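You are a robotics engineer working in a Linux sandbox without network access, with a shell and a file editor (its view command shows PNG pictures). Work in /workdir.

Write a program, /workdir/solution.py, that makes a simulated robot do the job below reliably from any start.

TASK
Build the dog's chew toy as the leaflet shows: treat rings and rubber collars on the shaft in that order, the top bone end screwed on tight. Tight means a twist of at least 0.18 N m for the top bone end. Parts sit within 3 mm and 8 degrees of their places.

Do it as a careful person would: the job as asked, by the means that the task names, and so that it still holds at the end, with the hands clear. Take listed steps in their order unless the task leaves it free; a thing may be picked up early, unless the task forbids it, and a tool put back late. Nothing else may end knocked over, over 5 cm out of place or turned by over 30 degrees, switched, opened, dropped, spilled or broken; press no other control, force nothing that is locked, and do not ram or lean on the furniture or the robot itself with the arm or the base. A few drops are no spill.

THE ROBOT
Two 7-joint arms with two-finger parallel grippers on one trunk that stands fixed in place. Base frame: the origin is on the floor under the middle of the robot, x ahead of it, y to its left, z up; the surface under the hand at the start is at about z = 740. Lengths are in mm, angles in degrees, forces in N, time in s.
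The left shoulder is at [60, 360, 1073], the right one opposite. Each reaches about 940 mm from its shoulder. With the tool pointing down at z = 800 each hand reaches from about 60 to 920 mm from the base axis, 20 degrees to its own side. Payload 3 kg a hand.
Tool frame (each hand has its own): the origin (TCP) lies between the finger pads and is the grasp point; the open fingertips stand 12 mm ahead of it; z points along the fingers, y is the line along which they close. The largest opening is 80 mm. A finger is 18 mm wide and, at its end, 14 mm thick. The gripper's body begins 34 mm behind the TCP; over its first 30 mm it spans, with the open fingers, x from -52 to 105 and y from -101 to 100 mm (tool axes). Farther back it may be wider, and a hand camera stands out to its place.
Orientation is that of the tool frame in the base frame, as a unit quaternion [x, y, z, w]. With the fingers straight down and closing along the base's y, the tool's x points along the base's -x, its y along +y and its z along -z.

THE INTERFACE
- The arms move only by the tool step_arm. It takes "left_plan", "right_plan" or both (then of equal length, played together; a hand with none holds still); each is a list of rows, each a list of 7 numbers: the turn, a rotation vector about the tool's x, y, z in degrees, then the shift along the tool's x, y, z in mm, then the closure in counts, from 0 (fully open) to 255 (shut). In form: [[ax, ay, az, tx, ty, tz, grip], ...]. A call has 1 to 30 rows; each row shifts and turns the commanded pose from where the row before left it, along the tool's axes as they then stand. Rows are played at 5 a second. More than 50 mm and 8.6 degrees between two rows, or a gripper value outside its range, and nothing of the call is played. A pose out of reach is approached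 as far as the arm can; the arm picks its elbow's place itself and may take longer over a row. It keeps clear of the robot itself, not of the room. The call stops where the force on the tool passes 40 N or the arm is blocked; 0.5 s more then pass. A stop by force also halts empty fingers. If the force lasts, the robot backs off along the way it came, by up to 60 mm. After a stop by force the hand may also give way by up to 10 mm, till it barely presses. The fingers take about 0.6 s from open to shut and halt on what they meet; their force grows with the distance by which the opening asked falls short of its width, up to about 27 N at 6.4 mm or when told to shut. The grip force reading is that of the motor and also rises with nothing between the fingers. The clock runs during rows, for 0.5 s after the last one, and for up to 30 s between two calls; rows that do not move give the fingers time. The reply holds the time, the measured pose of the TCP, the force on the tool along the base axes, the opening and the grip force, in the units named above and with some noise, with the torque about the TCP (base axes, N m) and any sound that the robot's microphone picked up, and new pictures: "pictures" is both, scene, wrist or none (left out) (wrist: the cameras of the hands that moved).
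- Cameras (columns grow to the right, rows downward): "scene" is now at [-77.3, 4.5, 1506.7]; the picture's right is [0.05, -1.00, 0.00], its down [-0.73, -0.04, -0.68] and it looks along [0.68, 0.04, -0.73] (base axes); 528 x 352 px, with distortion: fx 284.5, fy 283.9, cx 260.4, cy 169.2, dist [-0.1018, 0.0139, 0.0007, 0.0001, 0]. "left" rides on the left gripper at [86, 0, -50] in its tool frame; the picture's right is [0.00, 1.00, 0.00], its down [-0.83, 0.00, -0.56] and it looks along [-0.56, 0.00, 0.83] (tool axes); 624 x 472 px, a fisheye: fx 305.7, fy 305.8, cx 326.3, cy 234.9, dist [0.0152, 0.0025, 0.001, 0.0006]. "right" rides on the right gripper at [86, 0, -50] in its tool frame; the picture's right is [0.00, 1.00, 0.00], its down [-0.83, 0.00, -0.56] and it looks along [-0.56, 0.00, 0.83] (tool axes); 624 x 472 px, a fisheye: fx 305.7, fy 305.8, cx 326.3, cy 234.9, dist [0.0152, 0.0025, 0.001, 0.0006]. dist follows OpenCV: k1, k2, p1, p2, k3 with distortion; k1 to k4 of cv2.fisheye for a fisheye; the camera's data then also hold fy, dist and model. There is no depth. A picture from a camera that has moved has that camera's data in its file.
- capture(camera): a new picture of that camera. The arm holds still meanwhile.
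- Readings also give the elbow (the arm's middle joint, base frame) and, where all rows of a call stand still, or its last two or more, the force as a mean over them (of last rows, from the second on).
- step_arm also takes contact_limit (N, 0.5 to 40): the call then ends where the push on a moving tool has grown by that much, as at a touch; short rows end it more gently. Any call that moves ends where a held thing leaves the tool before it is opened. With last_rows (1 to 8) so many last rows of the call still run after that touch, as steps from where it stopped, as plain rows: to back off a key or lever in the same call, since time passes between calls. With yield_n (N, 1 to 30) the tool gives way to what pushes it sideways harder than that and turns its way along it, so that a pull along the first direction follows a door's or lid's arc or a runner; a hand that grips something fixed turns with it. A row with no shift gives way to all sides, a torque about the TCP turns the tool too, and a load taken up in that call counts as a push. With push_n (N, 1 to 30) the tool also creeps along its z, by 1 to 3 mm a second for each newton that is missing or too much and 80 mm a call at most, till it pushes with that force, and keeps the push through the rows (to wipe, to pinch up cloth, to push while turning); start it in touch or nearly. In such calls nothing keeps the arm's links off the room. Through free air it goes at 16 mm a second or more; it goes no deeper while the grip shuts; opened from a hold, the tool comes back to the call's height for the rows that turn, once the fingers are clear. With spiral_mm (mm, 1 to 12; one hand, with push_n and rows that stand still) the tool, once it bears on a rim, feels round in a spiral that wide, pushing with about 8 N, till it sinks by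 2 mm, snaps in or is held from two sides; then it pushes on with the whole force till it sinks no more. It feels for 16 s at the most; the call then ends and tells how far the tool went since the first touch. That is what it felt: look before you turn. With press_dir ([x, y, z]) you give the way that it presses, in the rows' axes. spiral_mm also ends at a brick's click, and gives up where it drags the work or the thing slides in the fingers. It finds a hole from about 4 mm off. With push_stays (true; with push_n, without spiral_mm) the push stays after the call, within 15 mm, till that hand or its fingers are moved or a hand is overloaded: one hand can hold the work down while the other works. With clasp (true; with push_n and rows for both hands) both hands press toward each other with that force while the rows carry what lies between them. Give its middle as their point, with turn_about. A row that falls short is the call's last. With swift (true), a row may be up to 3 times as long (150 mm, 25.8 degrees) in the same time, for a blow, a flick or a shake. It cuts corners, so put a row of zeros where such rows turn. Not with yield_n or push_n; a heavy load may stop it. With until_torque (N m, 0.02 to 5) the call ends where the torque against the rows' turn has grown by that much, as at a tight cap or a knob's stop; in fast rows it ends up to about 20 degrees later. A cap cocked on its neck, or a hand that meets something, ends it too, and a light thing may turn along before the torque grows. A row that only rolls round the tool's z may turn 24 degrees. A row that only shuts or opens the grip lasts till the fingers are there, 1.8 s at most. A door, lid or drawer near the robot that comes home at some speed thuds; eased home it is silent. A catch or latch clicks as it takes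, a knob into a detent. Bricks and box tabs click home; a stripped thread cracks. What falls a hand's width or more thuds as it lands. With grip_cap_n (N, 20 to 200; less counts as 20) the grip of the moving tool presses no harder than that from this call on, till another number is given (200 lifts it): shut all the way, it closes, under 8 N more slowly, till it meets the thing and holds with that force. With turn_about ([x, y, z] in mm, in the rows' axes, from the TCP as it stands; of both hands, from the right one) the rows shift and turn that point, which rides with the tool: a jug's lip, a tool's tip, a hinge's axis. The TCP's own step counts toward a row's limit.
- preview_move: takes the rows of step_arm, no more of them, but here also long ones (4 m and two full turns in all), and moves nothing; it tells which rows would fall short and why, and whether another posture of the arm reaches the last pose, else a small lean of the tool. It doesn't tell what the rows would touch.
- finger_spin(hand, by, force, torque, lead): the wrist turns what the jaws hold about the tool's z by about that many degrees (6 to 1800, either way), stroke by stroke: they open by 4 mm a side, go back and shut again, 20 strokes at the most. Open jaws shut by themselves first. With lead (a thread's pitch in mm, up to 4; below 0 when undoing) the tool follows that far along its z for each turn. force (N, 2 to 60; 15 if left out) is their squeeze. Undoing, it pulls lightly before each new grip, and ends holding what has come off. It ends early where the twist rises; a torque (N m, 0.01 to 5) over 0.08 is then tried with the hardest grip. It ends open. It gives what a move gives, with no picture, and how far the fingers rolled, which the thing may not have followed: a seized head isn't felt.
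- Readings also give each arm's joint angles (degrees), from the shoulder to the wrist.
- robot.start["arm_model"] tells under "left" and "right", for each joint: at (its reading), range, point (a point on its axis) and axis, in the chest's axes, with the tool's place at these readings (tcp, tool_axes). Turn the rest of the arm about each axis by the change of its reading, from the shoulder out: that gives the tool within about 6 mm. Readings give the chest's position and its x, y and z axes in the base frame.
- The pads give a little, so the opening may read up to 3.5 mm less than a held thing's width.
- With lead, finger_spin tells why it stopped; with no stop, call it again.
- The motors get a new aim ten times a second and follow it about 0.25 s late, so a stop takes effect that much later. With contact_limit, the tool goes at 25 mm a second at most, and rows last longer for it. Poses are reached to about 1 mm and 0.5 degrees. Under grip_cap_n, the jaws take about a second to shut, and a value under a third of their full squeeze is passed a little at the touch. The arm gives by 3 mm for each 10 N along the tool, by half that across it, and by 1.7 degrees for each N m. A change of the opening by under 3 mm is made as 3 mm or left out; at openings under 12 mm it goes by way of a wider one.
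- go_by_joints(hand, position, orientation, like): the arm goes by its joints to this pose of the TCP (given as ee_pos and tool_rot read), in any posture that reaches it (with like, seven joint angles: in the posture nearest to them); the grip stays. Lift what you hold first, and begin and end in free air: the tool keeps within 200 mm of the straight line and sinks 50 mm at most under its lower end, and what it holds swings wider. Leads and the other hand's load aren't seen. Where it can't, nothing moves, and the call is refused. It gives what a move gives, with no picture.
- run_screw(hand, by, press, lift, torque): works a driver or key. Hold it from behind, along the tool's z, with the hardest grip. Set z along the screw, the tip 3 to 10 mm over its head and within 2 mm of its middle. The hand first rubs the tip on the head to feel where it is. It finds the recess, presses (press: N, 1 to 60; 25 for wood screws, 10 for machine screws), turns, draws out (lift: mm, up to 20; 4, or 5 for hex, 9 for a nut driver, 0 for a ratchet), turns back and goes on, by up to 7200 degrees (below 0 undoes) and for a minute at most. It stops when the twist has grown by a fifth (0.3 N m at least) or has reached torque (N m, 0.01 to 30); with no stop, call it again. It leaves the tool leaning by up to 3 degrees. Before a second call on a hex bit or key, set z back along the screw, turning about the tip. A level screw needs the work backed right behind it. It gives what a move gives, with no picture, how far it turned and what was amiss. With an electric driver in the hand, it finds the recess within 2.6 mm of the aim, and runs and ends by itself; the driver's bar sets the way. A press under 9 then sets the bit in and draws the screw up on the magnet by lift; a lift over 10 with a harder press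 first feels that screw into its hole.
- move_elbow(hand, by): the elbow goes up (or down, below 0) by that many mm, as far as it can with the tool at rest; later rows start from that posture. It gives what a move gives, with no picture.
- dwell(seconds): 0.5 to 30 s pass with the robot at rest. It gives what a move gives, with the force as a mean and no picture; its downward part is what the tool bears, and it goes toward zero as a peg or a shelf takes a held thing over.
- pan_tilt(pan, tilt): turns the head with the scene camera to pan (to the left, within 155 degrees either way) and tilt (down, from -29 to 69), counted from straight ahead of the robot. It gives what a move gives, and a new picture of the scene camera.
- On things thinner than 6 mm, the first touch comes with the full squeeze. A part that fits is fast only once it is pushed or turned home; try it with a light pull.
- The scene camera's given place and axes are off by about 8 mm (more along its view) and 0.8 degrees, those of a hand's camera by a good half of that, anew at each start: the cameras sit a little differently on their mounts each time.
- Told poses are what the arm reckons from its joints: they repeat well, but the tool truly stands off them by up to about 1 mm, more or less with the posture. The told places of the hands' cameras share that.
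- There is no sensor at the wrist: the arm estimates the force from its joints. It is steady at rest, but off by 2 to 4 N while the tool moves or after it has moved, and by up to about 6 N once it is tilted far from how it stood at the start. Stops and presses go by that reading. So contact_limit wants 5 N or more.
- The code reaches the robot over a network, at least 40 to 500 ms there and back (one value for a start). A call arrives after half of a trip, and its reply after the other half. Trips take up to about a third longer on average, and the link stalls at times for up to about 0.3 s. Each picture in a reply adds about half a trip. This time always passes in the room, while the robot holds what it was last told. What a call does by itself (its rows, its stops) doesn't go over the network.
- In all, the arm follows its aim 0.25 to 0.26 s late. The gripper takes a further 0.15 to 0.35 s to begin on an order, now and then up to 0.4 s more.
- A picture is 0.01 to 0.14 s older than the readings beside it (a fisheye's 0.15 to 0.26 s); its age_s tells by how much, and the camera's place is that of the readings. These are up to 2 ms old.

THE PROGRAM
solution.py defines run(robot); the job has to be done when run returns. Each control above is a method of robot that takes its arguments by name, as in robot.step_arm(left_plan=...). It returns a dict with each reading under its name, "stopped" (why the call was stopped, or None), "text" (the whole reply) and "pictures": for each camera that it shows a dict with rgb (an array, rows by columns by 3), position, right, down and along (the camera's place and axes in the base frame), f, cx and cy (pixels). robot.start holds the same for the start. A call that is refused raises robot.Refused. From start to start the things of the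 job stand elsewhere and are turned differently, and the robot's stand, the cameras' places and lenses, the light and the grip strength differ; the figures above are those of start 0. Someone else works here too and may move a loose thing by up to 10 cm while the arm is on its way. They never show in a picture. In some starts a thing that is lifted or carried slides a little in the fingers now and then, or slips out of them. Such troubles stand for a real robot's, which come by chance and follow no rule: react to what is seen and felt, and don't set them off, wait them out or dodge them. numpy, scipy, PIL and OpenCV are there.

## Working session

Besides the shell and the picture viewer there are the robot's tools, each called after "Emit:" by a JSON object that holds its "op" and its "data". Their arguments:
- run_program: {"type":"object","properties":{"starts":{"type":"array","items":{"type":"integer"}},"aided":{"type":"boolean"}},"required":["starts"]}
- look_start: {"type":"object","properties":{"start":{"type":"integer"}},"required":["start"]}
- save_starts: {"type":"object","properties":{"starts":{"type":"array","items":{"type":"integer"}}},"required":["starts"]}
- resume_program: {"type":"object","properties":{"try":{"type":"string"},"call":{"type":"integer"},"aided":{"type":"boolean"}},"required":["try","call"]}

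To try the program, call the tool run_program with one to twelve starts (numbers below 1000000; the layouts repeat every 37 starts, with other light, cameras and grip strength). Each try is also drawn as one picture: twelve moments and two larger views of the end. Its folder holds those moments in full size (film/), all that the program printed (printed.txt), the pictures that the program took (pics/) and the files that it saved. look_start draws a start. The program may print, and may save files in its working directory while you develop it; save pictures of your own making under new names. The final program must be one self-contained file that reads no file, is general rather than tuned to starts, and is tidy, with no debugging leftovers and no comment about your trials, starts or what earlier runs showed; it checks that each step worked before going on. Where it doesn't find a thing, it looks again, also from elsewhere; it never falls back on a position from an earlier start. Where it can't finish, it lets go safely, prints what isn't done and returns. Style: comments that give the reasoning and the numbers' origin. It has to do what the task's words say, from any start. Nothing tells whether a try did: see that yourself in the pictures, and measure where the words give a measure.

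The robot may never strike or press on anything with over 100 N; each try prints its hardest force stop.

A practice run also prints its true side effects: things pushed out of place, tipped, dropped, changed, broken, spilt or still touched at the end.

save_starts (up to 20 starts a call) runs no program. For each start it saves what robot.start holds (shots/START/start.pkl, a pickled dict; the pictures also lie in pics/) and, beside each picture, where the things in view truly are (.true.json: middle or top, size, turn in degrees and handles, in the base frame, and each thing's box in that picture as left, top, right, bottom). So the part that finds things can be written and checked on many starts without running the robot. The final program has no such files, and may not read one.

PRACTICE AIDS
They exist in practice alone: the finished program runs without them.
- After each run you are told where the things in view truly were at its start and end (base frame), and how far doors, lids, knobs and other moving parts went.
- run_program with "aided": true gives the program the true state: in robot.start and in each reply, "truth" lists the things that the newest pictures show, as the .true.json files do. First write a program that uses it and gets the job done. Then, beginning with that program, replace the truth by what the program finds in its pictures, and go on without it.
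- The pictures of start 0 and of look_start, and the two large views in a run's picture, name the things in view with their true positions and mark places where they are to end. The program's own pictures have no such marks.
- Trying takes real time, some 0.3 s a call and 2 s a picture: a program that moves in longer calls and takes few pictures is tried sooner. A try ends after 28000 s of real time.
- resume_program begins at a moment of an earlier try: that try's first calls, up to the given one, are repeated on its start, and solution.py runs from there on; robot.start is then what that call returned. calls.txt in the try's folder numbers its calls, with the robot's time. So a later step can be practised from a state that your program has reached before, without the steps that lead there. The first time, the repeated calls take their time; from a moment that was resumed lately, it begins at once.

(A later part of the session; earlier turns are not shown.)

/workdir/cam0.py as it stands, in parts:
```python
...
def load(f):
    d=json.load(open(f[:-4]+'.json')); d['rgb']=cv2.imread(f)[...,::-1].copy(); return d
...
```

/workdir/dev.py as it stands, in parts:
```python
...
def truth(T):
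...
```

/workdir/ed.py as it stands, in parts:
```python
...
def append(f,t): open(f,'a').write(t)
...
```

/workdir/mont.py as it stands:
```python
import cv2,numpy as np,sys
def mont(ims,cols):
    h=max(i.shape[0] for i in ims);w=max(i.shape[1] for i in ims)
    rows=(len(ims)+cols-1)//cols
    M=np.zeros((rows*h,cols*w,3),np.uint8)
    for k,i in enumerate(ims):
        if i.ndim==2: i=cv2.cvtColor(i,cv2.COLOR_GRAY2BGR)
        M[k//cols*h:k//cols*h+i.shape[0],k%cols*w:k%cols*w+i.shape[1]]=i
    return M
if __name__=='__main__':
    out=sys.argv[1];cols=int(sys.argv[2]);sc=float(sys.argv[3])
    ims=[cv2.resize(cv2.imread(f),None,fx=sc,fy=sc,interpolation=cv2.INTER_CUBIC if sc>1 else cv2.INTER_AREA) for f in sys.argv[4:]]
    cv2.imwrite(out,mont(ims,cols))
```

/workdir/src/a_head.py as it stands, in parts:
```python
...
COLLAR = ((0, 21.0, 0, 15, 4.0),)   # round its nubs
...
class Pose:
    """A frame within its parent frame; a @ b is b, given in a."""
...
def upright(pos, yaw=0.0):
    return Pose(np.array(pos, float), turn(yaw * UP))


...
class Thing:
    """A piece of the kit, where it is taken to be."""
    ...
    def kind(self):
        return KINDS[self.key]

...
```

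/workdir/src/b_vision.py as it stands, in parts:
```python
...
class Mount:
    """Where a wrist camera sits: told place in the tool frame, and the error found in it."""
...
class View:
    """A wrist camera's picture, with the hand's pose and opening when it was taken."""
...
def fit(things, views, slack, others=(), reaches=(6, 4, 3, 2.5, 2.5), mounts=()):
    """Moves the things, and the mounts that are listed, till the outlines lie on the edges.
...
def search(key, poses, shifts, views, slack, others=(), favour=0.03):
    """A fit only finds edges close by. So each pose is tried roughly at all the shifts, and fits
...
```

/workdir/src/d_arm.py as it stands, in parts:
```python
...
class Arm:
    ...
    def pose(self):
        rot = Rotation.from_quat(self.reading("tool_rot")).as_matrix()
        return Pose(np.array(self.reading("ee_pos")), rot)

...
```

View /workdir/v/m.png

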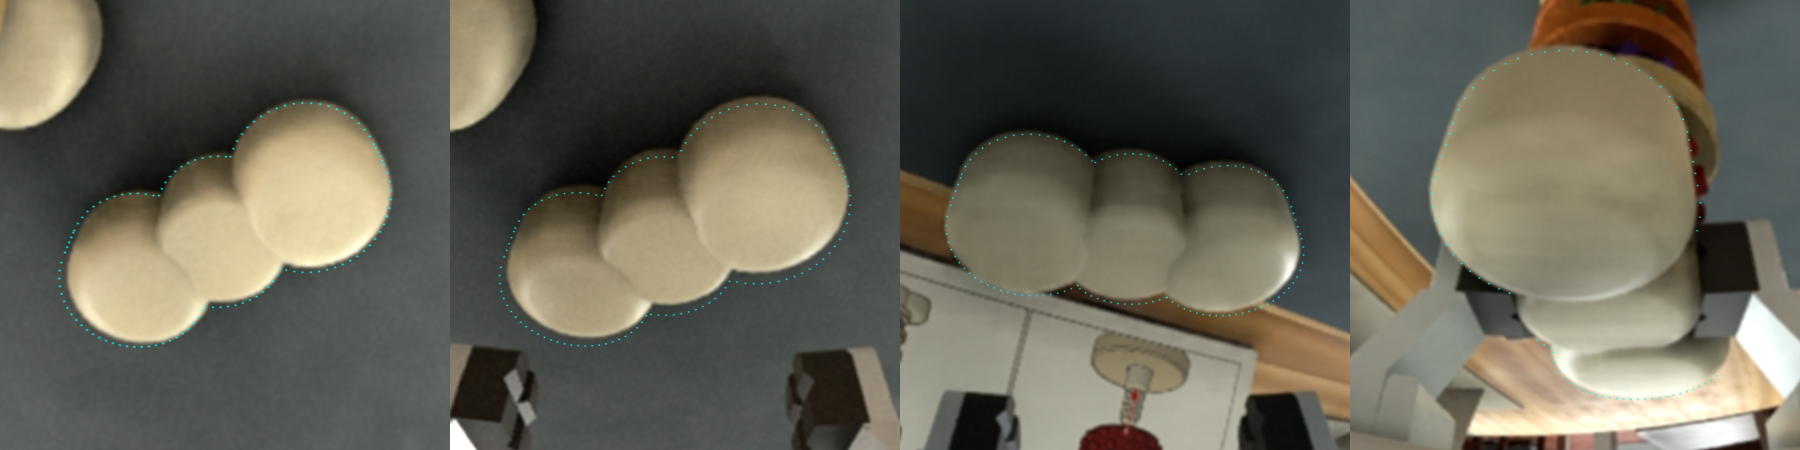

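```bash
cd /workdir; sed -n 18,48p runs/032_start428/log.txt | cut -c1-230; cat > t12.py <<'E'
from dev import *
import re,os
def closeups(run):
    L=open(run+'/log.txt').read().split('\n')
    for l in L:
        m=re.search(r'confirm (\w+)@\[(.*?)\] y(\S+) t0.0 v(\d+)',l)
        if not m or m.group(1) in('shaft',) or 'slack' in l: continue
        n=int(m.group(4)); d=pickle.load(open(f'{run}/v{n:03d}.pkl','rb')); tool=Pose(*d['tool'])
        if tool.pos[2]>825: continue
        pic=d['pic']; pic['rgb']=cv2.imread(f'{run}/v{n:03d}.png')[...,::-1].copy()
        mo=Mount(None); vars(mo).update(d['mount']); v=View(pic,tool,d['gap'],mo); v.truth=d['truth']
        yield d['arm'],Thing(m.group(1),upright(np.array(m.group(2).split(),float),float(m.group(3)))),v
if __name__=='__main__':
  for run in sorted(glob.glob('runs/024*')+glob.glob('runs/030*')+glob.glob('runs/032*')):
    R={'right':[],'left':[]}; M={}
    for arm,t,v in closeups(run):
        fit([t],[v],[6,6,4,.01,.01,10],reaches=(8,6,4,3,2.5,2.5)); M[arm]=v.mount.shift[2]
        T=[u for u in truth(v.truth or []) if u.key==t.key]
        if t.quality>0.6 and T and t.kind.solids is not COLLAR:
            u=min(T,key=lambda u:np.linalg.norm(u.pose.pos-t.pose.pos)); R[arm].append((t.pose.pos-u.pose.pos)@v.tool.rot)
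    print(run[5:].ljust(14),*[f'{a} {np.median(R[a],axis=0).round(1) if R[a] else None} mz {M.get(a,0):.1f}'.ljust(40) for a in R])
E
python3 t12.py
```

```text
  25.8 c12       left.travel [ 600.  200. 1005.] y-0.0 t8.0
  29.3 c13         ->  q[1, 4, 16, 127, -5, 42, 20] sw-1 
  29.3 c14       -> [6]  
  29.3 c14     calibrate [6]
  29.3 c14       locate [6]
  29.3 c14         -> True count 0 
                    shaft@[639.4 -56.1 752. ] y92.6 t0.0 q0.84 err[ 0.4 -0.1  0. ] yaw-0.4
                    rawhide@[759.7 159.  752. ] y0.0 t0.0 q0.80 err[-0.3 -1.   0.5]
                    rawhide@[ 794.8 -142.4  752. ] y0.0 t0.0 q0.77 err[-0.2  0.6  0.5]
                    blue@[547.9  87.9 752. ] y-0.0 t0.0 q0.80 err[ 0.9 -1.1  0.5]
                    potato@[812.8  30.9 752. ] y-0.0 t0.0 q0.79 err[-0.2 -0.1  0.5]
                    potato@[540.9  -8.7 752. ] y0.0 t0.0 q0.77 err[ 0.9 -0.7  0.5]
                    green@[ 609.2 -342.7  752. ] y0.0 t0.0 q0.75 err[1.2 2.3 0.5]
                    purple@[ 573.4 -128.3  752. ] y-0.0 t0.0 q0.76 err[ 1.4 -0.3  0.5]
                    red@[810.6 -52.8 752. ] y-0.0 t0.0 q0.88 err[-0.4  0.2  0.5]
                    top@[642.7  40.8 752. ] y163.4 t0.0 q0.88 err[-0.3 -0.2  0. ] yaw0.4 cpu9
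  29.3 c14       ->  [688.5 -53.  752. ] y2.7 t0.0 right [-5.3  3.9 10.6] [-0.1, -0.38, -0.45] [-0.029999999329447746, 0.05000000074505806, 4.409999847412109] left [-2.   0.7 -3.1] [0.05, 0.06, 0.51] [-0.03999999910593033, 0.02999
  29.3 c14     locate [6]
  29.3 c14       -> True count 0 
                    shaft@[639.1 -55.8 752. ] y92.5 t0.0 q0.82 err[ 0.1  0.2 -0. ] yaw-0.5
                    rawhide@[759.5 159.1 752. ] y-0.0 t0.0 q0.82 err[-0.5 -0.9  0.5]
                    rawhide@[ 794.3 -142.1  752. ] y-0.0 t0.0 q0.79 err[-0.7  0.9  0.5]
                    blue@[547.8  88.3 752. ] y0.0 t0.0 q0.86 err[ 0.8 -0.7  0.5]
                    potato@[540.6  -8.9 752. ] y-0.0 t0.0 q0.83 err[ 0.6 -0.9  0.5]
                    potato@[812.3  31.2 752. ] y-0.0 t0.0 q0.77 err[-0.7  0.2  0.5]
                    green@[ 609.8 -343.   752. ] y0.0 t0.0 q0.69 err[1.8 2.  0.5]
                    purple@[ 573.3 -128.3  752. ] y-0.0 t0.0 q0.83 err[ 1.3 -0.3  0.5]
                    red@[809.9 -52.5 752. ] y0.0 t0.0 q0.89 err[-1.1  0.5  0.5]
                    top@[642.5  41.1 752. ] y163.3 t0.0 q0.90 err[-0.5  0.1 -0. ] yaw0.3 cpu8
  29.3 c14   fetch rawhide
  29.3 c14     approach right rawhide@[ 794.3 -142.1  752. ] y-0.0 t0.0 grip(c0 gap64.0 [ 0.   0.  13.5] y20.0 t0.0)
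024_start23    right [0.  0.1 0.8] mz 0.9               left [-0.3 -0.8  0.5] mz -4.5           
024_start24    right [-0.3  0.7  1. ] mz 6.0            left [0.3 0.4 0.9] mz -2.8              
024_start25    right [-0.8  0.   0.5] mz 2.1            left [-0.9 -0.8  0.9] mz 8.1            
024_start26    right [-0.6  0.3 -0.8] mz 4.1            left [-0.2 -0.6 -0.8] mz -7.8           
024_start27    right [-1.7  0.2  0.6] mz 3.9            left [-0.2 -1.1 -0.1] mz -1.0           
024_start28    right [ 0.3  0.4 -0.4] mz -1.0           left [ 0.2  0.1 -0.3] mz -2.8           
024_start29    right [ 0.4  0.4 -0.6] mz 2.8            left [ 0.1  0.4 -0.5] mz -2.2           
024_start30    right [-0.1  0.9  0.2] mz -2.0           left [-0.1  0.3 -1. ] mz 2.6            
024_start31    right [ 0.7 -0.1 -0.5] mz -1.9           left [ 1.3  1.6 -1.3] mz -9.1           
024_start32    right [-0.5  0.8  0.5] mz -3.1           left [-0.6  0.6 -0.3] mz 2.5            
024_start33    right [-1.   0.4 -0.3] mz 1.8            left None mz 0.0                        
024_start34    right [ 0.3 -0.1 -0.6] mz 1.3            left [-0.   0.3 -1.3] mz 3.4            
030_start106   right [ 0.8 -0.1  0.2] mz -2.1           left [ 0.3 -0.4  0.1] mz -0.5           
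030_start116   right [-0.3  0.3  0.4] mz 6.6            left [-0.2  0.2 -0. ] mz -1.0           
030_start119   right [0.4 0.5 0. ] mz 5.8               left [-0.9 -1.3 -0. ] mz -2.8           
030_start121   right [-0.7  0.4  0.1] mz 4.9            left [-0.7 -0.3  0. ] mz -1.4           
030_start14    right [ 0.6  1.  -0. ] mz -0.3           left [-0.3  1.3 -0.3] mz 5.8            
030_start144   right [-0.9  0.4 -0.1] mz -5.7           left [ 0.7  1.2 -0.8] mz -4.0           
030_start177   right [-0.1  0.6 -0.3] mz 2.2            left [-0.7  0.8  0.6] mz 2.7            
030_start33    right [-0.8 -0.2 -0.1] mz 2.6            left [ 0.6 -0.1  0. ] mz -1.9           
030_start35    right [-0.4  1.  -0.1] mz -3.8           left [ 0.   0.7 -0.1] mz -1.1           
030_start36    right [-0.6  1.3  0.3] mz 5.7            left [-1.3 -0.1  0.2] mz 3.3            
032_start105   right [ 0.6  1.  -0.9] mz 9.2            left [ 0.9  2.1 -1.5] mz -4.2           
032_start111   right [0.  1.2 0.7] mz -4.3              left [-0.3  0.7 -0.1] mz -1.1           
032_start113   right [ 0.3 -0.2 -0.7] mz 1.6            left [-0.2  0.8 -0.9] mz 10.3           
032_start118   right [-0.5 -0.3 -0.2] mz 7.5            left [ 0.6  0.1 -0.8] mz -2.5           
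032_start160   right [ 0.6 -0.2  1.4] mz -1.3           left [-0.4  0.5 -1.1] mz -0.6           
032_start199   right [ 0.  -0.1 -0.7] mz -0.7           left [ 0.4  0.6 -1.4] mz -0.9           
032_start236   right [ 0.9 -0.5 -0.5] mz -5.6           left [ 0.6 -0.2 -0.4] mz -1.6           
032_start273   right [ 0.  -0.2 -0.5] mz -0.7           left [-0.2  0.4  0.2] mz -6.1           
032_start311   right [-0.3 -0.  -0.3] mz -2.1           left [ 0.2  0.3 -0.6] mz -7.4           
032_start350   right [-0.1  0.2 -0.3] mz -1.2           left [-0.1  0.2 -0.1] mz 0.9            
032_start389   right [ 0.6  1.5 -0.2] mz -2.9           left [0.5 0.9 0.4] mz -1.5              
032_start428   right [-0.2  1.2  3.2] mz 10.6           left [-1.1  0.2  1.8] mz -3.1           
```

```bash
cd /workdir; ls; wc -l src/*; cat build.sh; cat ed.py
```

```text
__pycache__
a_.py
build.sh
cam0.py
col.py
dev.py
drops.py
e1.py
e2.py
e3.py
e4.py
ed.py
ev.sh
ev2.py
exp_drag.py
exp_fall.py
exp_mess.py
exp_prev.py
exp_resume.py
exp_top.py
hold.py
lib0.py
look.py
mont.py
old
pics
runs
shots
show.sh
solution.py
src
start0
t1.py
t10.py
t11.py
t12.py
t2.py
t3.py
t4.py
t5.py
t6.py
t7.py
t8.py
t9.py
tab.py
tab2.py
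tri.py
v
  208 src/a_head.py
  214 src/b_vision.py
  292 src/c_find.py
  261 src/d_arm.py
  180 src/e_plan.py
  622 src/f_job.py
   96 src/z_dbg.py
 1873 total
#!/bin/sh
cd /workdir
if [ "$1" = final ]; then cat src/[a-y]_*.py > solution.py; else cat src/[a-z]_*.py > solution.py; fi
python3 -m py_compile solution.py && wc -l solution.py
def sub(f,a,b,n=1):
    s=open(f).read(); assert s.count(a)>=1,(f,a); open(f,'w').write(s.replace(a,b) if n==0 else s.replace(a,b,n))
def between(f,a,b,new):
    s=open(f).read(); i=s.index(a); j=s.index(b,i) if b else len(s); open(f,'w').write(s[:i]+new+s[j:])
def append(f,t): open(f,'a').write(t)
A,B,C,D,P,F,Z=['/workdir/src/'+x for x in('a_head.py','b_vision.py','c_find.py','d_arm.py','e_plan.py','f_job.py','z_dbg.py')]
```

```bash
cd /workdir; cat src/a_head.py src/b_vision.py
```

```text
"""Builds the dog's chew toy: eight rings and collars onto the bone shaft, then the top, screwed tight.

1. Each wrist camera looks at the board from three sides. The parts are picked out by colour and
   measured by fitting their outlines to the edges in the pictures. All six pictures have to agree,
   which also corrects the cameras' mounts.
2. Part by part, in the leaflet's order: a close look, a grip from above, one picture of part and
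   shaft together, and a feeling move down over the tip. Another picture has to show it seated.
3. The top bone end is set on the tip, tried with a light pull, and screwed down stroke by stroke.
4. The other hand holds the lower end for the last twist, and the toy is stood back in its place.

A check that fails raises a Setback. Everything is then looked for anew, and the work goes on from
what is seen. Lengths are in mm and angles in degrees, in the base frame unless a name says otherwise.
"""
from dataclasses import dataclass
from functools import cache
from itertools import chain, islice, product

import cv2
import numpy as np
from scipy.optimize import least_squares
from scipy.spatial.transform import Rotation

# ---------------------------------------------------------------- the kit

TABLE = 740.0                       # given with the robot
BOARD = TABLE + 12.0                # top of the parts board, a slate 12 mm thick
BOARD_SIZE = np.array([320.0, 640.0])
# From the bottom up, as the leaflet shows it.
ORDER = ("rawhide", "blue", "potato", "green", "potato", "purple", "rawhide", "red")

# Shapes, measured in close-ups. Each is a union of upright cylinders with rounded edges:
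# (x of the axis, radius, bottom, top, rounding), with the origin in the middle of the underside.
RING = ((0, 25.0, 0, 9, 1.2),)
COLLAR = ((0, 21.0, 0, 15, 4.0),)   # round its nubs
BONE = ((-26, 20.0, 0, 26, 6.8), (26, 20.0, 0, 26, 6.8), (0, 17.0, 0, 26, 4.0))
SHAFT = BONE + ((0, 6.0, 20, 122, 0.3), (0, 5.0, 118, 134, 0.8))
TIP = 134.0                         # height of the shaft's threaded tip
SEAT = 122.0                        # and of the shoulder on which the top bone end comes home


@dataclass(frozen=True)
class Kind:
    name: str
    colour: tuple                   # log(R/G), log(G/B), log(brightness) in pictures, less the board's
    solids: tuple
    circles: tuple                  # radii of the sharp edges on its faces
    width: float                    # between the fingers
    squeeze: float = 0.0            # opening asked for to hold it


def ring(name, colour):
    """Hard, so the jaws may shut on it."""
    return Kind(name, colour, RING, (6.35,), 50.0)


def collar(name, colour):
    """A full squeeze would turn the rubber's hole into an oval that binds on the shaft; 3 mm do not."""
    return Kind(name, colour, COLLAR, (6.4, 17.7), 42.0, 39.0)


CREAM = (0.13, 0.19, 0.93)
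KINDS = {
    "rawhide": ring("rawhide ring", (0.21, 0.37, 0.84)),
    "potato": ring("sweet potato ring", (0.62, 0.62, 0.72)),
    "blue": collar("blue collar", (-0.40, -0.47, 0.50)),
    "green": collar("green collar", (-0.54, 0.56, 0.30)),
    "purple": collar("purple collar", (0.42, -0.60, 0.40)),
    "red": collar("red collar", (1.08, 0.12, 0.58)),
    "top": Kind("top bone end", CREAM, BONE, (), 34.0),
    "shaft": Kind("bone shaft", CREAM, SHAFT, (), 10.0),
    "stem": Kind("shaft's stem", CREAM, SHAFT[3:], (), 10.0),
    "squeezed": Kind("collar in the jaws", CREAM, COLLAR, (6.4, 17.1), 40.0),   # its face is 3 % narrower
}
# The height of each part's seat on the shaft, and last that of the top's.
SEATS = np.cumsum([BONE[0][3], *(KINDS[key].solids[0][3] for key in ORDER)])
STACK = tuple((0, radius, z, z + height, rounding)
              for key, z in zip(ORDER, SEATS) for _, radius, _, height, rounding in KINDS[key].solids)
KINDS["toy"] = Kind("chew toy", CREAM, BONE + STACK, (), 50.0)

# ---------------------------------------------------------------- geometry

UP = np.array([0.0, 0.0, 1.0])


def turn(degrees):
    """Rotation matrix of a rotation vector."""
    return Rotation.from_rotvec(degrees, degrees=True).as_matrix()


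def turn_of(rot):
    """Rotation vector of a rotation matrix."""
    return Rotation.from_matrix(rot).as_rotvec(degrees=True)


def wrap(angle, period=360.0):
    """The equal angle that is nearest to 0."""
    return (angle + period / 2) % period - period / 2


def unit(v):
    return v / np.linalg.norm(v, axis=-1, keepdims=True)


def circle(count):
    """Level unit vectors, evenly spread."""
    a = np.linspace(0, 2 * np.pi, count, endpoint=False)
    return np.stack([np.cos(a), np.sin(a), 0 * a], axis=1)


def grid(xs=(0,), ys=(0,), zs=(0,)):
    """All points with these coordinates, as rows."""
    return np.stack(np.meshgrid(xs, ys, zs, indexing="ij"), axis=-1).reshape(-1, 3).astype(float)


@dataclass(frozen=True, eq=False)
class Pose:
    """A frame within its parent frame; a @ b is b, given in a."""
    pos: np.ndarray
    rot: np.ndarray

    def __matmul__(self, other):
        return Pose(self.out(other.pos), self.rot @ other.rot)

    def inverse(self):
        return Pose(-self.pos @ self.rot, self.rot.T)

    def out(self, points):
        """From this frame into its parent."""
        return np.asarray(points) @ self.rot.T + self.pos

    def into(self, points):
        """From the parent into this frame."""
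        return (np.asarray(points) - self.pos) @ self.rot

    def shifted(self, by):
        return Pose(self.pos + by, self.rot)

    def at_height(self, z):
        return self.shifted((z - self.pos[2]) * UP)

    def turned(self, degrees, about):
        """Turned by a rotation vector about a point, both in the parent frame."""
        return Pose(about + turn(degrees) @ (self.pos - about), turn(degrees) @ self.rot)

    @property
    def yaw(self):
        """Taken from the y axis, which stays level when a tool leans."""
        return np.degrees(np.arctan2(-self.rot[0, 1], self.rot[1, 1]))

    @property
    def tilt(self):
        """Of the z axis from the vertical, whether it points up or down."""
        return np.degrees(np.arccos(min(1.0, abs(self.rot[2, 2]))))


def upright(pos, yaw=0.0):
    return Pose(np.array(pos, float), turn(yaw * UP))


def tool_pose(pos, yaw, lean=0.0):
    """Fingers down, the camera looking along yaw; a lean swings the fingertips that way."""
    return Pose(np.array(pos, float), turn(yaw * UP) @ turn([0, 180 - lean, 0]))


def distance_to(solids, points):
    """Signed distance of points from a shape, both in the shape's frame."""
    x, radius, low, high, rounding = np.array(solids, float).T
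    p = points[..., None, :]
    side = np.hypot(p[..., 0] - x, p[..., 1]) - radius + rounding
    end = abs(p[..., 2] - (low + high) / 2) - (high - low) / 2 + rounding
    outside = np.hypot(np.maximum(side, 0), np.maximum(end, 0))
    return (outside + np.minimum(np.maximum(side, end), 0) - rounding).min(axis=-1)


@dataclass(eq=False)
class Thing:
    """A piece of the kit, where it is taken to be."""
    key: str
    pose: Pose
    flat: bool = True               # lies flat on the board or the table
    quality: float = 0.0            # the share of its outline that the last fit found on edges

    @property
    def kind(self):
        return KINDS[self.key]

    @property
    def height(self):
        return self.kind.solids[-1][3]

    def rim(self, *heights):
        """Points round its sides at these heights."""
        rims = [radius * circle(16) + [x, 0, z] for x, radius, *_ in self.kind.solids[:3] for z in heights]
        return self.pose.out(np.concatenate(rims))


def hand_boxes(gap):
    """The hand as boxes (low and high corner) in the tool frame: its told sizes, refined from pictures."""
    boxes = [((-18, -101, -45), (18, 101, -34)),        # palm
             ((-26, -101, -95), (26, 101, -45)),
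             ((-52, -17, -80), (-26, 17, -45)),         # plug
             ((26, -8, -105), (80, 8, -66)),            # the camera's stalk
             ((74, -14, -82), (108, 14, -48))]          # camera
    for side in (1, -1):
        for inner, outer, back, front in ((0, 14, -10, 12), (6, 26, -34, -10)):   # fingertip, knuckle
            y = sorted(side * (gap / 2 + d) for d in (inner, outer))
            boxes.append(((-9, y[0], back), (9, y[1], front)))
    return np.array(boxes, float)


# ---------------------------------------------------------------- pictures

class Mount:
    """Where a wrist camera sits: told place in the tool frame, and the error found in it."""

    def __init__(self, place):
        self.place = place
        self.shift = np.zeros(3)    # mm, tool frame
        self.twist = np.zeros(3)    # degrees, tool frame
        self.white = None           # the board's tone in this camera


class View:
    """A wrist camera's picture, with the hand's pose and opening when it was taken."""

    def __init__(self, picture, tool, gap, mount):
        self.rgb = cv2.GaussianBlur(np.asarray(picture["rgb"], np.float32), (0, 0), 0.7)    # evens out grain
        self.axes = np.array([picture["right"], picture["down"], picture["along"]]).T
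        self.focal = np.array([picture["f"], picture["fy"]])
        self.centre = np.array([picture["cx"], picture["cy"]])
        self.dist = picture["dist"]
        self.tool, self.gap, self.mount = tool, gap, mount

    @property
    def eye(self):
        """The camera's pose, with the mount's error taken out."""
        return Pose(self.tool.out(self.mount.place + self.mount.shift),
                    turn(self.tool.rot @ self.mount.twist) @ self.axes)

    def pixels(self, points):
        """Where points appear, by OpenCV's fisheye model."""
        q = self.eye.into(points)
        off = np.hypot(q[..., 0], q[..., 1]) + 1e-9
        angle = np.arctan2(off, q[..., 2])
        angle = angle * np.polyval([*self.dist[::-1], 1], angle ** 2)
        return self.centre + self.focal * q[..., :2] * (angle / off)[..., None]

    def colours(self, points):
        px = self.pixels(points).astype(np.float32)
        rows = px.reshape(len(px), -1, 2)
        return cv2.remap(self.rgb, rows, None, cv2.INTER_LINEAR).reshape(*px.shape[:-1], 3)

    def shows(self, points):
        """Which points lie within the picture's bright circle and are not behind the hand."""
        px = self.pixels(points)
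        size = np.array(self.rgb.shape[1::-1])
        seen = ((px > 3) & (px < size - 4)).all(-1) & (np.linalg.norm(px - self.centre, axis=-1) < 305)
        eye = self.mount.place + self.mount.shift
        ray = self.tool.into(points) - eye
        ray[ray == 0] = 1e-9
        boxes = hand_boxes(self.gap)
        for low, high in (boxes[0], *boxes[5:]):        # palm and fingers
            a, b = (low - 2 - eye) / ray, (high + 2 - eye) / ray
            enters, leaves = np.minimum(a, b).max(-1), np.maximum(a, b).min(-1)
            seen &= (enters > leaves) | (enters > 1) | (leaves < 0)
        return seen


# ---------------------------------------------------------------- fitting shapes to edges

def outline(kind, eye):
    """Points of a shape that show as edges from this eye, and the direction across each edge."""
    points, normals = [], []

    def add_rim(x, radius, z, rounding, end):
        out = circle(int(24 + 1.6 * radius))
        core = (radius - rounding) * out + [x, 0, z - end * rounding]
        sideways, upward = ((eye - core) * out).sum(1), (eye - core)[:, 2]
        graze = np.arccos(np.minimum(rounding / np.hypot(sideways, upward), 1))
        for way in (1, -1):
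            # The line of sight grazes the rounding where its normal has this elevation.
            rise = np.arctan2(upward, sideways) + way * graze
            normal = np.cos(rise)[:, None] * out + np.sin(rise)[:, None] * UP
            keep = (np.cos(rise) > 0) & (end * np.sin(rise) >= 0)
            points.append((core + rounding * normal)[keep])
            normals.append(normal[keep])

    for radius in kind.circles:     # on the face that is turned to the eye
        add_rim(0, radius, kind.solids[0][3] * (eye[2] > 0), 0, 0)
    smooth = kind.solids if kind.solids is not COLLAR else ()       # a collar's side is all nubs
    for x, radius, low, high, rounding in smooth:
        add_rim(x, radius, high, rounding, 1)
        add_rim(x, radius, low, rounding, -1)
        heights = np.arange(low + rounding + 1, high - rounding, 2.5)[:, None]
        span = np.hypot(eye[0] - x, eye[1])
        for way in (1, -1) if span > radius else ():
            a = np.arctan2(eye[1], eye[0] - x) + way * np.arccos(radius / span)
            normal = np.array([np.cos(a), np.sin(a), 0])
            points.append(radius * normal + [x, 0, 0] + heights * UP)
            normals.append(normal + 0 * heights)
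    return np.concatenate(points), np.concatenate(normals)


STEPS = np.geomspace(1.5, 220, 26)[:, None]       # at which a line of sight is tested; the toy is 148 long


def in_sight(points, view, others):
    """Which points none of the other things hides."""
    line = points[:, None] + unit(view.eye.pos - points)[:, None] * STEPS
    seen = np.ones(len(points), bool)
    for other in others if len(points) else ():
        if np.linalg.norm(other.pose.pos - points[0]) < 250:
            seen &= distance_to(other.kind.solids, other.pose.into(line)).min(axis=1) > -0.2
    return seen


def visible_outline(thing, view, others=()):
    """The outline in the base frame, without what is hidden or lies on the thing's own colour."""
    eye = thing.pose.into(view.eye.pos)
    points, normals = outline(thing.kind, eye)
    if not thing.kind.circles:
        line = (points + 0.8 * normals)[:, None] + unit(eye - points)[:, None] * np.r_[STEPS, -STEPS]
        outer = distance_to(thing.kind.solids, line).min(axis=1) > 0
        points, normals = points[outer], normals[outer]
    points, normals = thing.pose.out(points), normals @ thing.pose.rot.T
    keep = view.shows(points)
    keep[keep] = in_sight(points[keep], view, [o for o in others if o is not thing])
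    return points[keep], normals[keep]


class Edges:
    """The picture's contrast along short lines across a thing's outline."""
    STEP = 0.5      # px

    def __init__(self, thing, view, reach, others=()):
        self.points, self.normals = visible_outline(thing, view, others)
        self.scale = view.focal[0] / np.linalg.norm(self.points - view.eye.pos, axis=1)     # px per mm
        count = int(reach / self.STEP)
        self.offsets = np.arange(-count, count + 1) * self.STEP
        self.contrast = np.zeros((len(self.points), len(self.offsets)))
        if len(self.points):
            along = np.arange(-count - 1, count + 2)[:, None] * self.STEP
            line = self.points[:, None] + along * (self.normals / self.scale[:, None])[:, None]
            tangent = unit(np.cross(self.normals, self.points - view.eye.pos)) / self.scale[:, None]
            rgb = sum(view.colours(line + k * tangent[:, None]) for k in (-1, 0, 1)) / 3
            self.contrast = np.linalg.norm(rgb[:, 2:] - rgb[:, :-2], axis=-1)

    def strongest(self):
        """Offset in px of the best edge on each line, near ones preferred, and a weight for it."""
        c = self.contrast
        peaks = (c[:, 1:-1] >= c[:, :-2]) & (c[:, 1:-1] >= c[:, 2:])
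        near = np.exp(-0.5 * (self.offsets[1:-1] / (0.6 * self.offsets[-1])) ** 2)
        k = np.argmax(peaks * c[:, 1:-1] * near, axis=1) + 1
        rows = np.arange(len(c))
        before, peak, after = c[rows, k - 1], c[rows, k], c[rows, k + 1]
        fine = 0.5 * (after - before) / np.maximum(2 * peak - before - after, 1e-3)
        weight = peaks[rows, k - 1] * peak ** 2 / (peak ** 2 + 8 ** 2)    # grain is about 3 levels
        return self.offsets[k] + np.clip(fine, -0.5, 0.5) * self.STEP, weight


def fit(things, views, slack, others=(), reaches=(6, 4, 3, 2.5, 2.5), mounts=()):
    """Moves the things, and the mounts that are listed, till the outlines lie on the edges.

    slack is how far each thing may be off: mm along and degrees about the base axes, as standard
    deviations. reaches are the pixels that are searched for edges, round by round.
    """
    sigma = np.concatenate([np.broadcast_to(slack, (len(things), 6)).ravel(),
                            np.tile([6, 6, 6, 0.6, 0.6, 0.6], len(mounts))])      # a mount's told error
    moved = np.zeros(len(sigma))
    for reach in reaches:
        normal, right = np.diag(sigma ** -2.0), -moved / sigma ** 2
        hits = np.zeros((len(things), 2))
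        for i, thing in enumerate(things):
            for view in views:
                edges = Edges(thing, view, reach, [*things, *others])
                if len(edges.points) < 8:
                    continue
                offset, weight = edges.strongest()
                hits[i] += (weight * (abs(offset) < 1.2)).sum(), len(weight)
                n = edges.normals * edges.scale[:, None]
                slope = np.zeros((len(n), len(sigma)))
                lever = edges.points - thing.pose.pos
                slope[:, 6 * i:6 * i + 6] = np.c_[n, np.radians(np.cross(lever, n))]
                if view.mount in mounts:
                    k = 6 * (len(things) + mounts.index(view.mount))
                    swing = np.radians(np.cross(edges.points - view.eye.pos, n))
                    slope[:, k:k + 6] = -np.c_[n @ view.tool.rot, swing @ view.tool.rot]
                weight = weight / (1 + (offset / (0.3 * reach)) ** 2)      # stray edges count little
                normal += slope.T @ (weight[:, None] * slope)
                right += slope.T @ (weight * offset)
        step = np.linalg.solve(normal, right)
        moved += step
        step = step.reshape(-1, 6)
        for thing, d in zip(things, step):
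            thing.pose = Pose(thing.pose.pos + d[:3], turn(d[3:]) @ thing.pose.rot)
        for mount, d in zip(mounts, step[len(things):]):
            mount.shift, mount.twist = mount.shift + d[:3], mount.twist + d[3:]
    for thing, (on_edge, shown) in zip(things, hits):
        thing.quality = on_edge / max(shown, 1)


def search(key, poses, shifts, views, slack, others=(), favour=0.03):
    """A fit only finds edges close by. So each pose is tried roughly at all the shifts, and fits
    begin from the most promising, and from the first pose as it is: the expected one, which has
    the favour added to its quality. Returns the best thing."""
    rough = []
    for pose in poses:
        total, count = np.zeros(len(shifts)), 10
        for view in views:
            points, normals = (a[::2] for a in visible_outline(Thing(key, pose), view, others))
            if len(points):
                moved = points + shifts[:, None]
                outside, inside = (view.colours(moved + way * normals) for way in (1.5, -1.5))
                step = ((outside - inside) ** 2).sum(-1)
                total, count = total + (step / (step + 20 ** 2)).sum(1), count + len(points)
        rough.append((total.max() / count, pose.shifted(shifts[total.argmax()])))
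    expected = Thing(key, poses[0])
    fit([expected], views, slack, others)
    rivals = [Thing(key, pose) for _, pose in sorted(rough, key=lambda scored: -scored[0])[:3]]
    for rival in rivals:
        fit([rival], views, slack, others, (8, 6, 4, 3, 2.5, 2.5))
    return max([expected, *rivals], key=lambda thing: thing.quality + favour * (thing is expected))
```

```bash
cd /workdir; cat src/c_find.py
```

```text
# ---------------------------------------------------------------- finding things

CELL = 2.0      # mm per pixel of the plan views below, which span all that the arms reach
PLAN = grid(np.arange(300, 1000, CELL), np.arange(-640, 640, CELL)).reshape(350, -1, 3)


def tones(rgb):
    """Colour as log(R/G), log(G/B) and log(brightness): light and colour cast only shift these."""
    log = np.log(np.asarray(rgb) + 10.0)
    return np.stack([log[..., 0] - log[..., 1], log[..., 1] - log[..., 2], log.max(-1)], axis=-1)


def likeness(tone, colour):
    """0 to 1. Strong colours vary more with shade and gloss than pale ones."""
    spread = 0.06 + 0.17 * np.hypot(*colour[:2])
    return np.exp(-0.5 * (((tone - colour) / [spread, spread, 0.35]) ** 2).sum(-1))


def plan_views(views, z):
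    """The pictures' tones, less the board's, laid onto the level plane at z, and where each shows it."""
    points = PLAN + z * UP
    return [((tones(view.colours(points)) - view.mount.white).astype(np.float32), view.shows(points))
            for view in views]


def find_white(views):
    """The board's tone in one camera's pictures. Whatever the light, the slate is the less red of
    the two large areas in them; the other is the wooden table."""
    points = PLAN + BOARD * UP
    tone = np.concatenate([tones(view.colours(points))[view.shows(points)] for view in views])
    return np.median(tone[tone[:, 0] < np.percentile(tone[:, 0], [8, 80]).mean()], axis=0)


def find_board(views):
    """The pose of the board's top, or None: the largest area that is grey and dark in most pictures."""
    votes = sum(2.0 * (seen & (abs(tone[..., :2]) < 0.14).all(-1) & (tone[..., 2] < 0.6)) - seen
                for tone, seen in plan_views(views, BOARD))
    mask = cv2.morphologyEx((votes > 0).astype(np.uint8), cv2.MORPH_OPEN, np.ones((9, 9)))
    count, labels, stats, _ = cv2.connectedComponentsWithStats(mask)
    if count < 2:
        return None
    mask = labels == 1 + np.argmax(stats[1:, cv2.CC_STAT_AREA])
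    middle, size, angle = cv2.minAreaRect(PLAN[mask][:, :2].astype(np.float32))
    if abs(np.sort(size) - BOARD_SIZE).max() > 45:      # more than mounts not yet corrected would explain
        return None
    return upright([*middle, BOARD], wrap(angle, 90))


def margin_on(board, points):
    """How far points lie inside the board's rim."""
    return (BOARD_SIZE / 2 - abs(board.into(points)[..., :2])).min(-1)


def before_leaflet(board):
    """Where in the plan things may lie. The leaflet, with its drawings of them, stands behind that."""
    return board.into(PLAN)[..., 0] < BOARD_SIZE[0] / 2 + 45


def stencils(kind):
    """Filters that answer 1 on the kind's plan shape in its own colour and 0 on an even area."""
    span = np.arange(-64, 65, CELL)
    points = grid(span, span, [13]).reshape(len(span), -1, 3)
    if kind.circles:
        r = np.hypot(points[..., 0], points[..., 1])
        face, hole = (r > 8) & (r < kind.width / 2 - 4), r < 4.5
        around = (r > kind.width / 2 + 3) & (r < kind.width / 2 + 9)
        return {0: face / face.sum() - 0.4 * hole / hole.sum() - 0.6 * around / around.sum()}
    result = {}
    for yaw in range(0, 180, 10):
        d = distance_to(BONE, upright([0, 0, 0], yaw).into(points))
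        face, around = d < -3, (d > 7) & (d < 17)
        result[yaw] = face / face.sum() - around / around.sum()
    return result


def candidates(key, plans, allowed):
    """Likely places (x, y, yaw, score) of a kind, best first, from plan views made at its height."""
    kind = KINDS[key]
    filters = stencils(kind)
    total, count = np.zeros((len(filters), *allowed.shape), np.float32), 0.5
    for tone, seen in plans:
        like = (likeness(tone, kind.colour) * seen).astype(np.float32)
        clear = cv2.erode(seen.astype(np.uint8), np.ones((13, 13)))
        count = count + clear
        for layer, stencil in zip(total, filters.values()):
            # The views may disagree by a few mm, so each lends its best answer nearby.
            answer = np.maximum(cv2.filter2D(like, -1, stencil.astype(np.float32)), 0)
            layer += clear * (answer + cv2.dilate(answer, np.ones((5, 5)))) / 2
    score = total.max(axis=0) / count * allowed
    found = []
    while score.max() > 0.07 and len(found) < 5:
        i, j = np.unravel_index(score.argmax(), score.shape)
        found.append((*PLAN[i, j, :2], list(filters)[total[:, i, j].argmax()], score[i, j]))
        score[np.linalg.norm(PLAN - PLAN[i, j], axis=-1) < (30 if kind.circles else 45)] = 0     # its extent
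    return found


def align_cameras(views, mounts):
    """A first correction of the mounts: each collar has to be at one place in all pictures."""
    keys = [key for key in ORDER if KINDS[key].solids is COLLAR]
    z = BOARD + COLLAR[0][3]
    places, sightings = np.zeros((len(keys), 2)), []
    for view, (tone, seen) in zip(views, plan_views(views, z)):
        for k, key in enumerate(keys):
            for x, y, _, score in candidates(key, [(tone, seen)], seen)[:1]:
                if score > 0.25:
                    places[k] = x, y
                    sightings.append((k, view, view.pixels(np.array([x, y, z]))))

    def misfit(v):
        errors = v[places.size:].reshape(-1, 6)
        for mount, e in zip(mounts, errors):
            mount.shift, mount.twist = 5 * e[:3], 0.4 * e[3:]       # about as far off as told
        off = [view.pixels(np.array([*v[2 * k:2 * k + 2], z])) - px for k, view, px in sightings]
        return np.concatenate([np.ravel(off) / 1.5, 0.5 * errors.ravel()])

    misfit(least_squares(misfit, np.r_[places.ravel(), np.zeros(6 * len(mounts))], loss="soft_l1").x)


# How far a pose may give in a fit: x, y, z and the turns about them.
LYING = np.array([6, 6, 0.02, 0.01, 0.01, 10])
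TILTED = np.array([6, 6, 2, 6, 6, 10])
# Qualities of fits. The grain of bare board or wood gives up to 0.35, a dark collar in dim light
# 0.5, a part in plain view 0.7 to 0.9.
FAINT, FAIR, CLEAR = 0.42, 0.47, 0.72


def around(reach, zs=(0,)):
    """Level shifts as far as reach, at each of these heights."""
    span = np.arange(-reach, reach + 1, 2)
    return grid(span, span, zs)


def spun(key, pose):
    """The pose, and for a bone end also its turns about its axis, nearest first."""
    yaws = [0] if KINDS[key].circles else sorted(np.arange(-90, 90, 7.5), key=abs)
    return [pose @ upright([0, 0, 0], yaw) for yaw in yaws]


def find_resting(key, x, y, yaw, views, board, others):
    """The thing near x, y. Mostly it lies flat on the board; one that has fallen may lie on the
    table or on another part, lean on something, or stand on edge."""
    margin = margin_on(board, [x, y, BOARD])
    floors = [z for z, possible in ((BOARD, margin > -10), (TABLE, margin < 0)) if possible]
    flat = max((search(key, [upright([x, y, z], yaw)], around(10), views, LYING, others) for z in floors),
               key=lambda thing: thing.quality)
    if flat.quality > CLEAR or margin < -120:       # so far from the board it has nothing to lean on
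        return flat
    poses = []
    for lean in [0 * UP, *(tilt * way for tilt in (14, 28, 45, 90) for way in circle(12))]:
        thing = Thing(key, upright([x, y, 0], yaw))
        thing.pose = thing.pose.turned(thing.pose.rot @ lean, thing.pose.out(thing.height / 2 * UP))
        poses.append(thing.pose.shifted((BOARD - thing.rim(0, thing.height)[:, 2].min()) * UP))
    odd = search(key, poses, around(10, (TABLE - BOARD, 0, 3, 9, 15)), views, TILTED, others)
    odd.flat = False
    return odd if odd.quality > flat.quality + 0.1 else flat


def colour_match(thing, views, others=()):
    """How much the face that is turned to a camera has the kind's colour, in the two best views."""
    radius, height = (13, thing.height) if thing.kind.circles else (32, BONE[0][3])
    spots = radius * circle(16) + height * UP
    spots = spots[distance_to(thing.kind.solids, spots) < 0.3]
    matches = [0.0, 0.0]
    for view in views:
        face = thing.pose.out(spots * [1, 1, thing.pose.into(view.eye.pos)[2] > 0])
        seen = face[view.shows(face) & in_sight(face, view, [o for o in others if o is not thing])]
        if len(seen):
            tone = np.median(tones(view.colours(seen)), axis=0) - view.mount.white
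            matches.append(likeness(np.r_[tone[:2], thing.kind.colour[2]], thing.kind.colour))
    return sorted(matches)[-min(2, len(views))]


def is_there(thing, views, others, least=FAINT):
    """Whether outline and colour both match. A collar's colour is like nothing else, so a rough
    match will do for it."""
    enough = 0.02 if thing.kind.solids is COLLAR else 0.1
    return thing.quality > least and colour_match(thing, views, others) > enough


def find_loose(key, count, views, plans, board, taken):
    """Up to count things of a kind that lie about, away from those that are taken."""
    found = []
    for x, y, yaw, _ in candidates(key, plans, before_leaflet(board)):
        others = [*taken, *found]
        if sum(thing.quality > 0.6 for thing in found) >= count:
            break
        if all(np.hypot(*(other.pose.pos[:2] - (x, y))) > 28 for other in others):
            thing = find_resting(key, x, y, yaw, views, board, others)
            if is_there(thing, views, others):
                found.append(thing)
    return sorted(found, key=lambda thing: -thing.quality)[:count]


def stack_on(shaft, count):
    """The first parts of the order as they sit on the shaft."""
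    return [Thing(key, shaft.pose @ upright(z * UP)) for key, z in zip(ORDER[:count], SEATS)]


def shaft_places(count, views, board):
    """Where the shaft may stand: under the uppermost of count parts on it, under the part that
    comes next, or where a bone end lies."""
    parts = stack_on(Thing("shaft", upright([0, 0, BOARD])), count + 1)
    marks = [(part.key, part.pose.pos[2] + part.height) for part in parts[count - 1:]] if count else []
    if count == len(ORDER):
        marks.append(("top", BOARD + SEAT + 20))
    allowed = before_leaflet(board) & (margin_on(board, PLAN) > -120)
    for key, z in [*marks, ("shaft", BOARD + 13)]:
        for x, y, yaw, _ in candidates(key, plan_views(views, z), allowed)[:3]:
            yield upright([x, y, BOARD if margin_on(board, [x, y, BOARD]) > -5 else TABLE], yaw)


def shaft_at(pose, count, views):
    """Fits the shaft with count parts on it near a pose. The loose top resembles its bone end, so
    the quality rests mostly on what stands over that: the stem or the uppermost part."""
    hiding = stack_on(Thing("shaft", pose), count)
    shaft = search("shaft", spun("shaft", pose), around(6), views, LYING, hiding)
    parts = stack_on(shaft, count)
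    if count:
        following = shaft.quality > 0.3 and find_on_shaft(shaft, count, views)
        parts += [following] if following else []
        fit([shaft], views, LYING, parts)
        fit(parts[-1:], views, LYING / 6, [shaft], (3, 2.5, 2.5))
        upper = parts[-1].quality * is_there(parts[-1], views, [])
    else:
        stem = Thing("stem", shaft.pose)
        fit([stem], views, LYING / 6, [Thing("top", shaft.pose)], (3, 2.5, 2.5))
        upper = stem.quality
    shaft.quality = min(shaft.quality, 0.3 * shaft.quality + 0.7 * upper)
    return shaft


def find_shaft(count, views, board, last):
    """The upright shaft, or None. It is looked for first where it was last seen."""
    best = None
    for pose in chain([last.pose] if last else [], shaft_places(count, views, board)):
        shaft = shaft_at(pose, count, views)
        if shaft.quality > (best.quality if best else 0.45):
            best = shaft
        if shaft.quality > 0.65:
            break
    return best


def find_on_shaft(shaft, count, views):
    """The part that follows count others, if it is on the shaft: on its seat, or caught higher up."""
    key, seat = (*ORDER, "top")[count], SEATS[count]
    poses, heights = spun(key, shaft.pose @ upright(seat * UP)), grid(zs=np.arange(0, TIP + 3 - seat, 1.5))
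    # Seen from above a height is unsure, so the seat is favoured.
    part = search(key, poses, heights, views, [1, 1, 1.5, 1, 1, 8], [shaft, *stack_on(shaft, count)], 0.15)
    part.flat = False
    on_axis = np.hypot(*shaft.pose.into(part.pose.pos)[:2]) < 4
    return part if on_axis and is_there(part, views, [shaft], FAIR) else None


def find_cocked(key, shaft, views):
    """A ring or collar of this kind that hangs aslant on the shaft's tip, or None."""
    tip = shaft.pose.out(TIP * UP)
    level = upright(tip - KINDS[key].solids[0][3] / 2 * UP)
    poses = [level.turned(tilt * way, tip) for tilt in (15, 30, 45, 60) for way in circle(12)]
    part = search(key, poses, around(8, (-6, -3, 0, 3, 6)), views, TILTED, [shaft])
    part.flat = False
    return part if is_there(part, views, [shaft], FAIR) else None


def is_seated(part, shaft, count):
    """Whether the part lies on the count others, within the 3 mm and 8 degrees that are allowed."""
    return np.linalg.norm(shaft.pose.into(part.pose.pos) - SEATS[count] * UP) < 3 and part.pose.tilt < 8


def shows_hole(top, view):
    """Whether the top lies upside down: its threaded hole is a dark spot, 10 mm wide, on the cream."""
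    middle, border = (view.colours(top.pose.out(r * circle(12) + top.height * UP)).mean() for r in (2, 10))
    return middle < 0.6 * border


def find_fallen(views, board):
    """The toy if it lies on its side, or None: roughly by the row of its collars, then by its outline."""
    plans = plan_views(views, BOARD + 30)
    allowed = before_leaflet(board) & (margin_on(board, PLAN) > -150)
    spots = {}
    for key, z in zip(ORDER[1::2], SEATS[1::2]):
        like = sum(likeness(tone, KINDS[key].colour) * seen for tone, seen in plans) * allowed
        spots[z + COLLAR[0][3] / 2] = PLAN.reshape(-1, 3)[cv2.GaussianBlur(like, (0, 0), 4).argmax()]
    axis, foot = np.polyfit(list(spots), list(spots.values()), 1)
    lying = upright(foot + (BOARD + 22) * UP, np.degrees(np.arctan2(axis[1], axis[0])))
    poses = [pose for dip in (90, 98, 82) for pose in spun("toy", lying @ Pose(0 * UP, turn([0, dip, 0])))]
    toy = search("toy", poses, around(10, (-12, -6, 0, 6)), views, TILTED)
    toy.flat = False
    return toy if toy.quality > 0.5 else None
```

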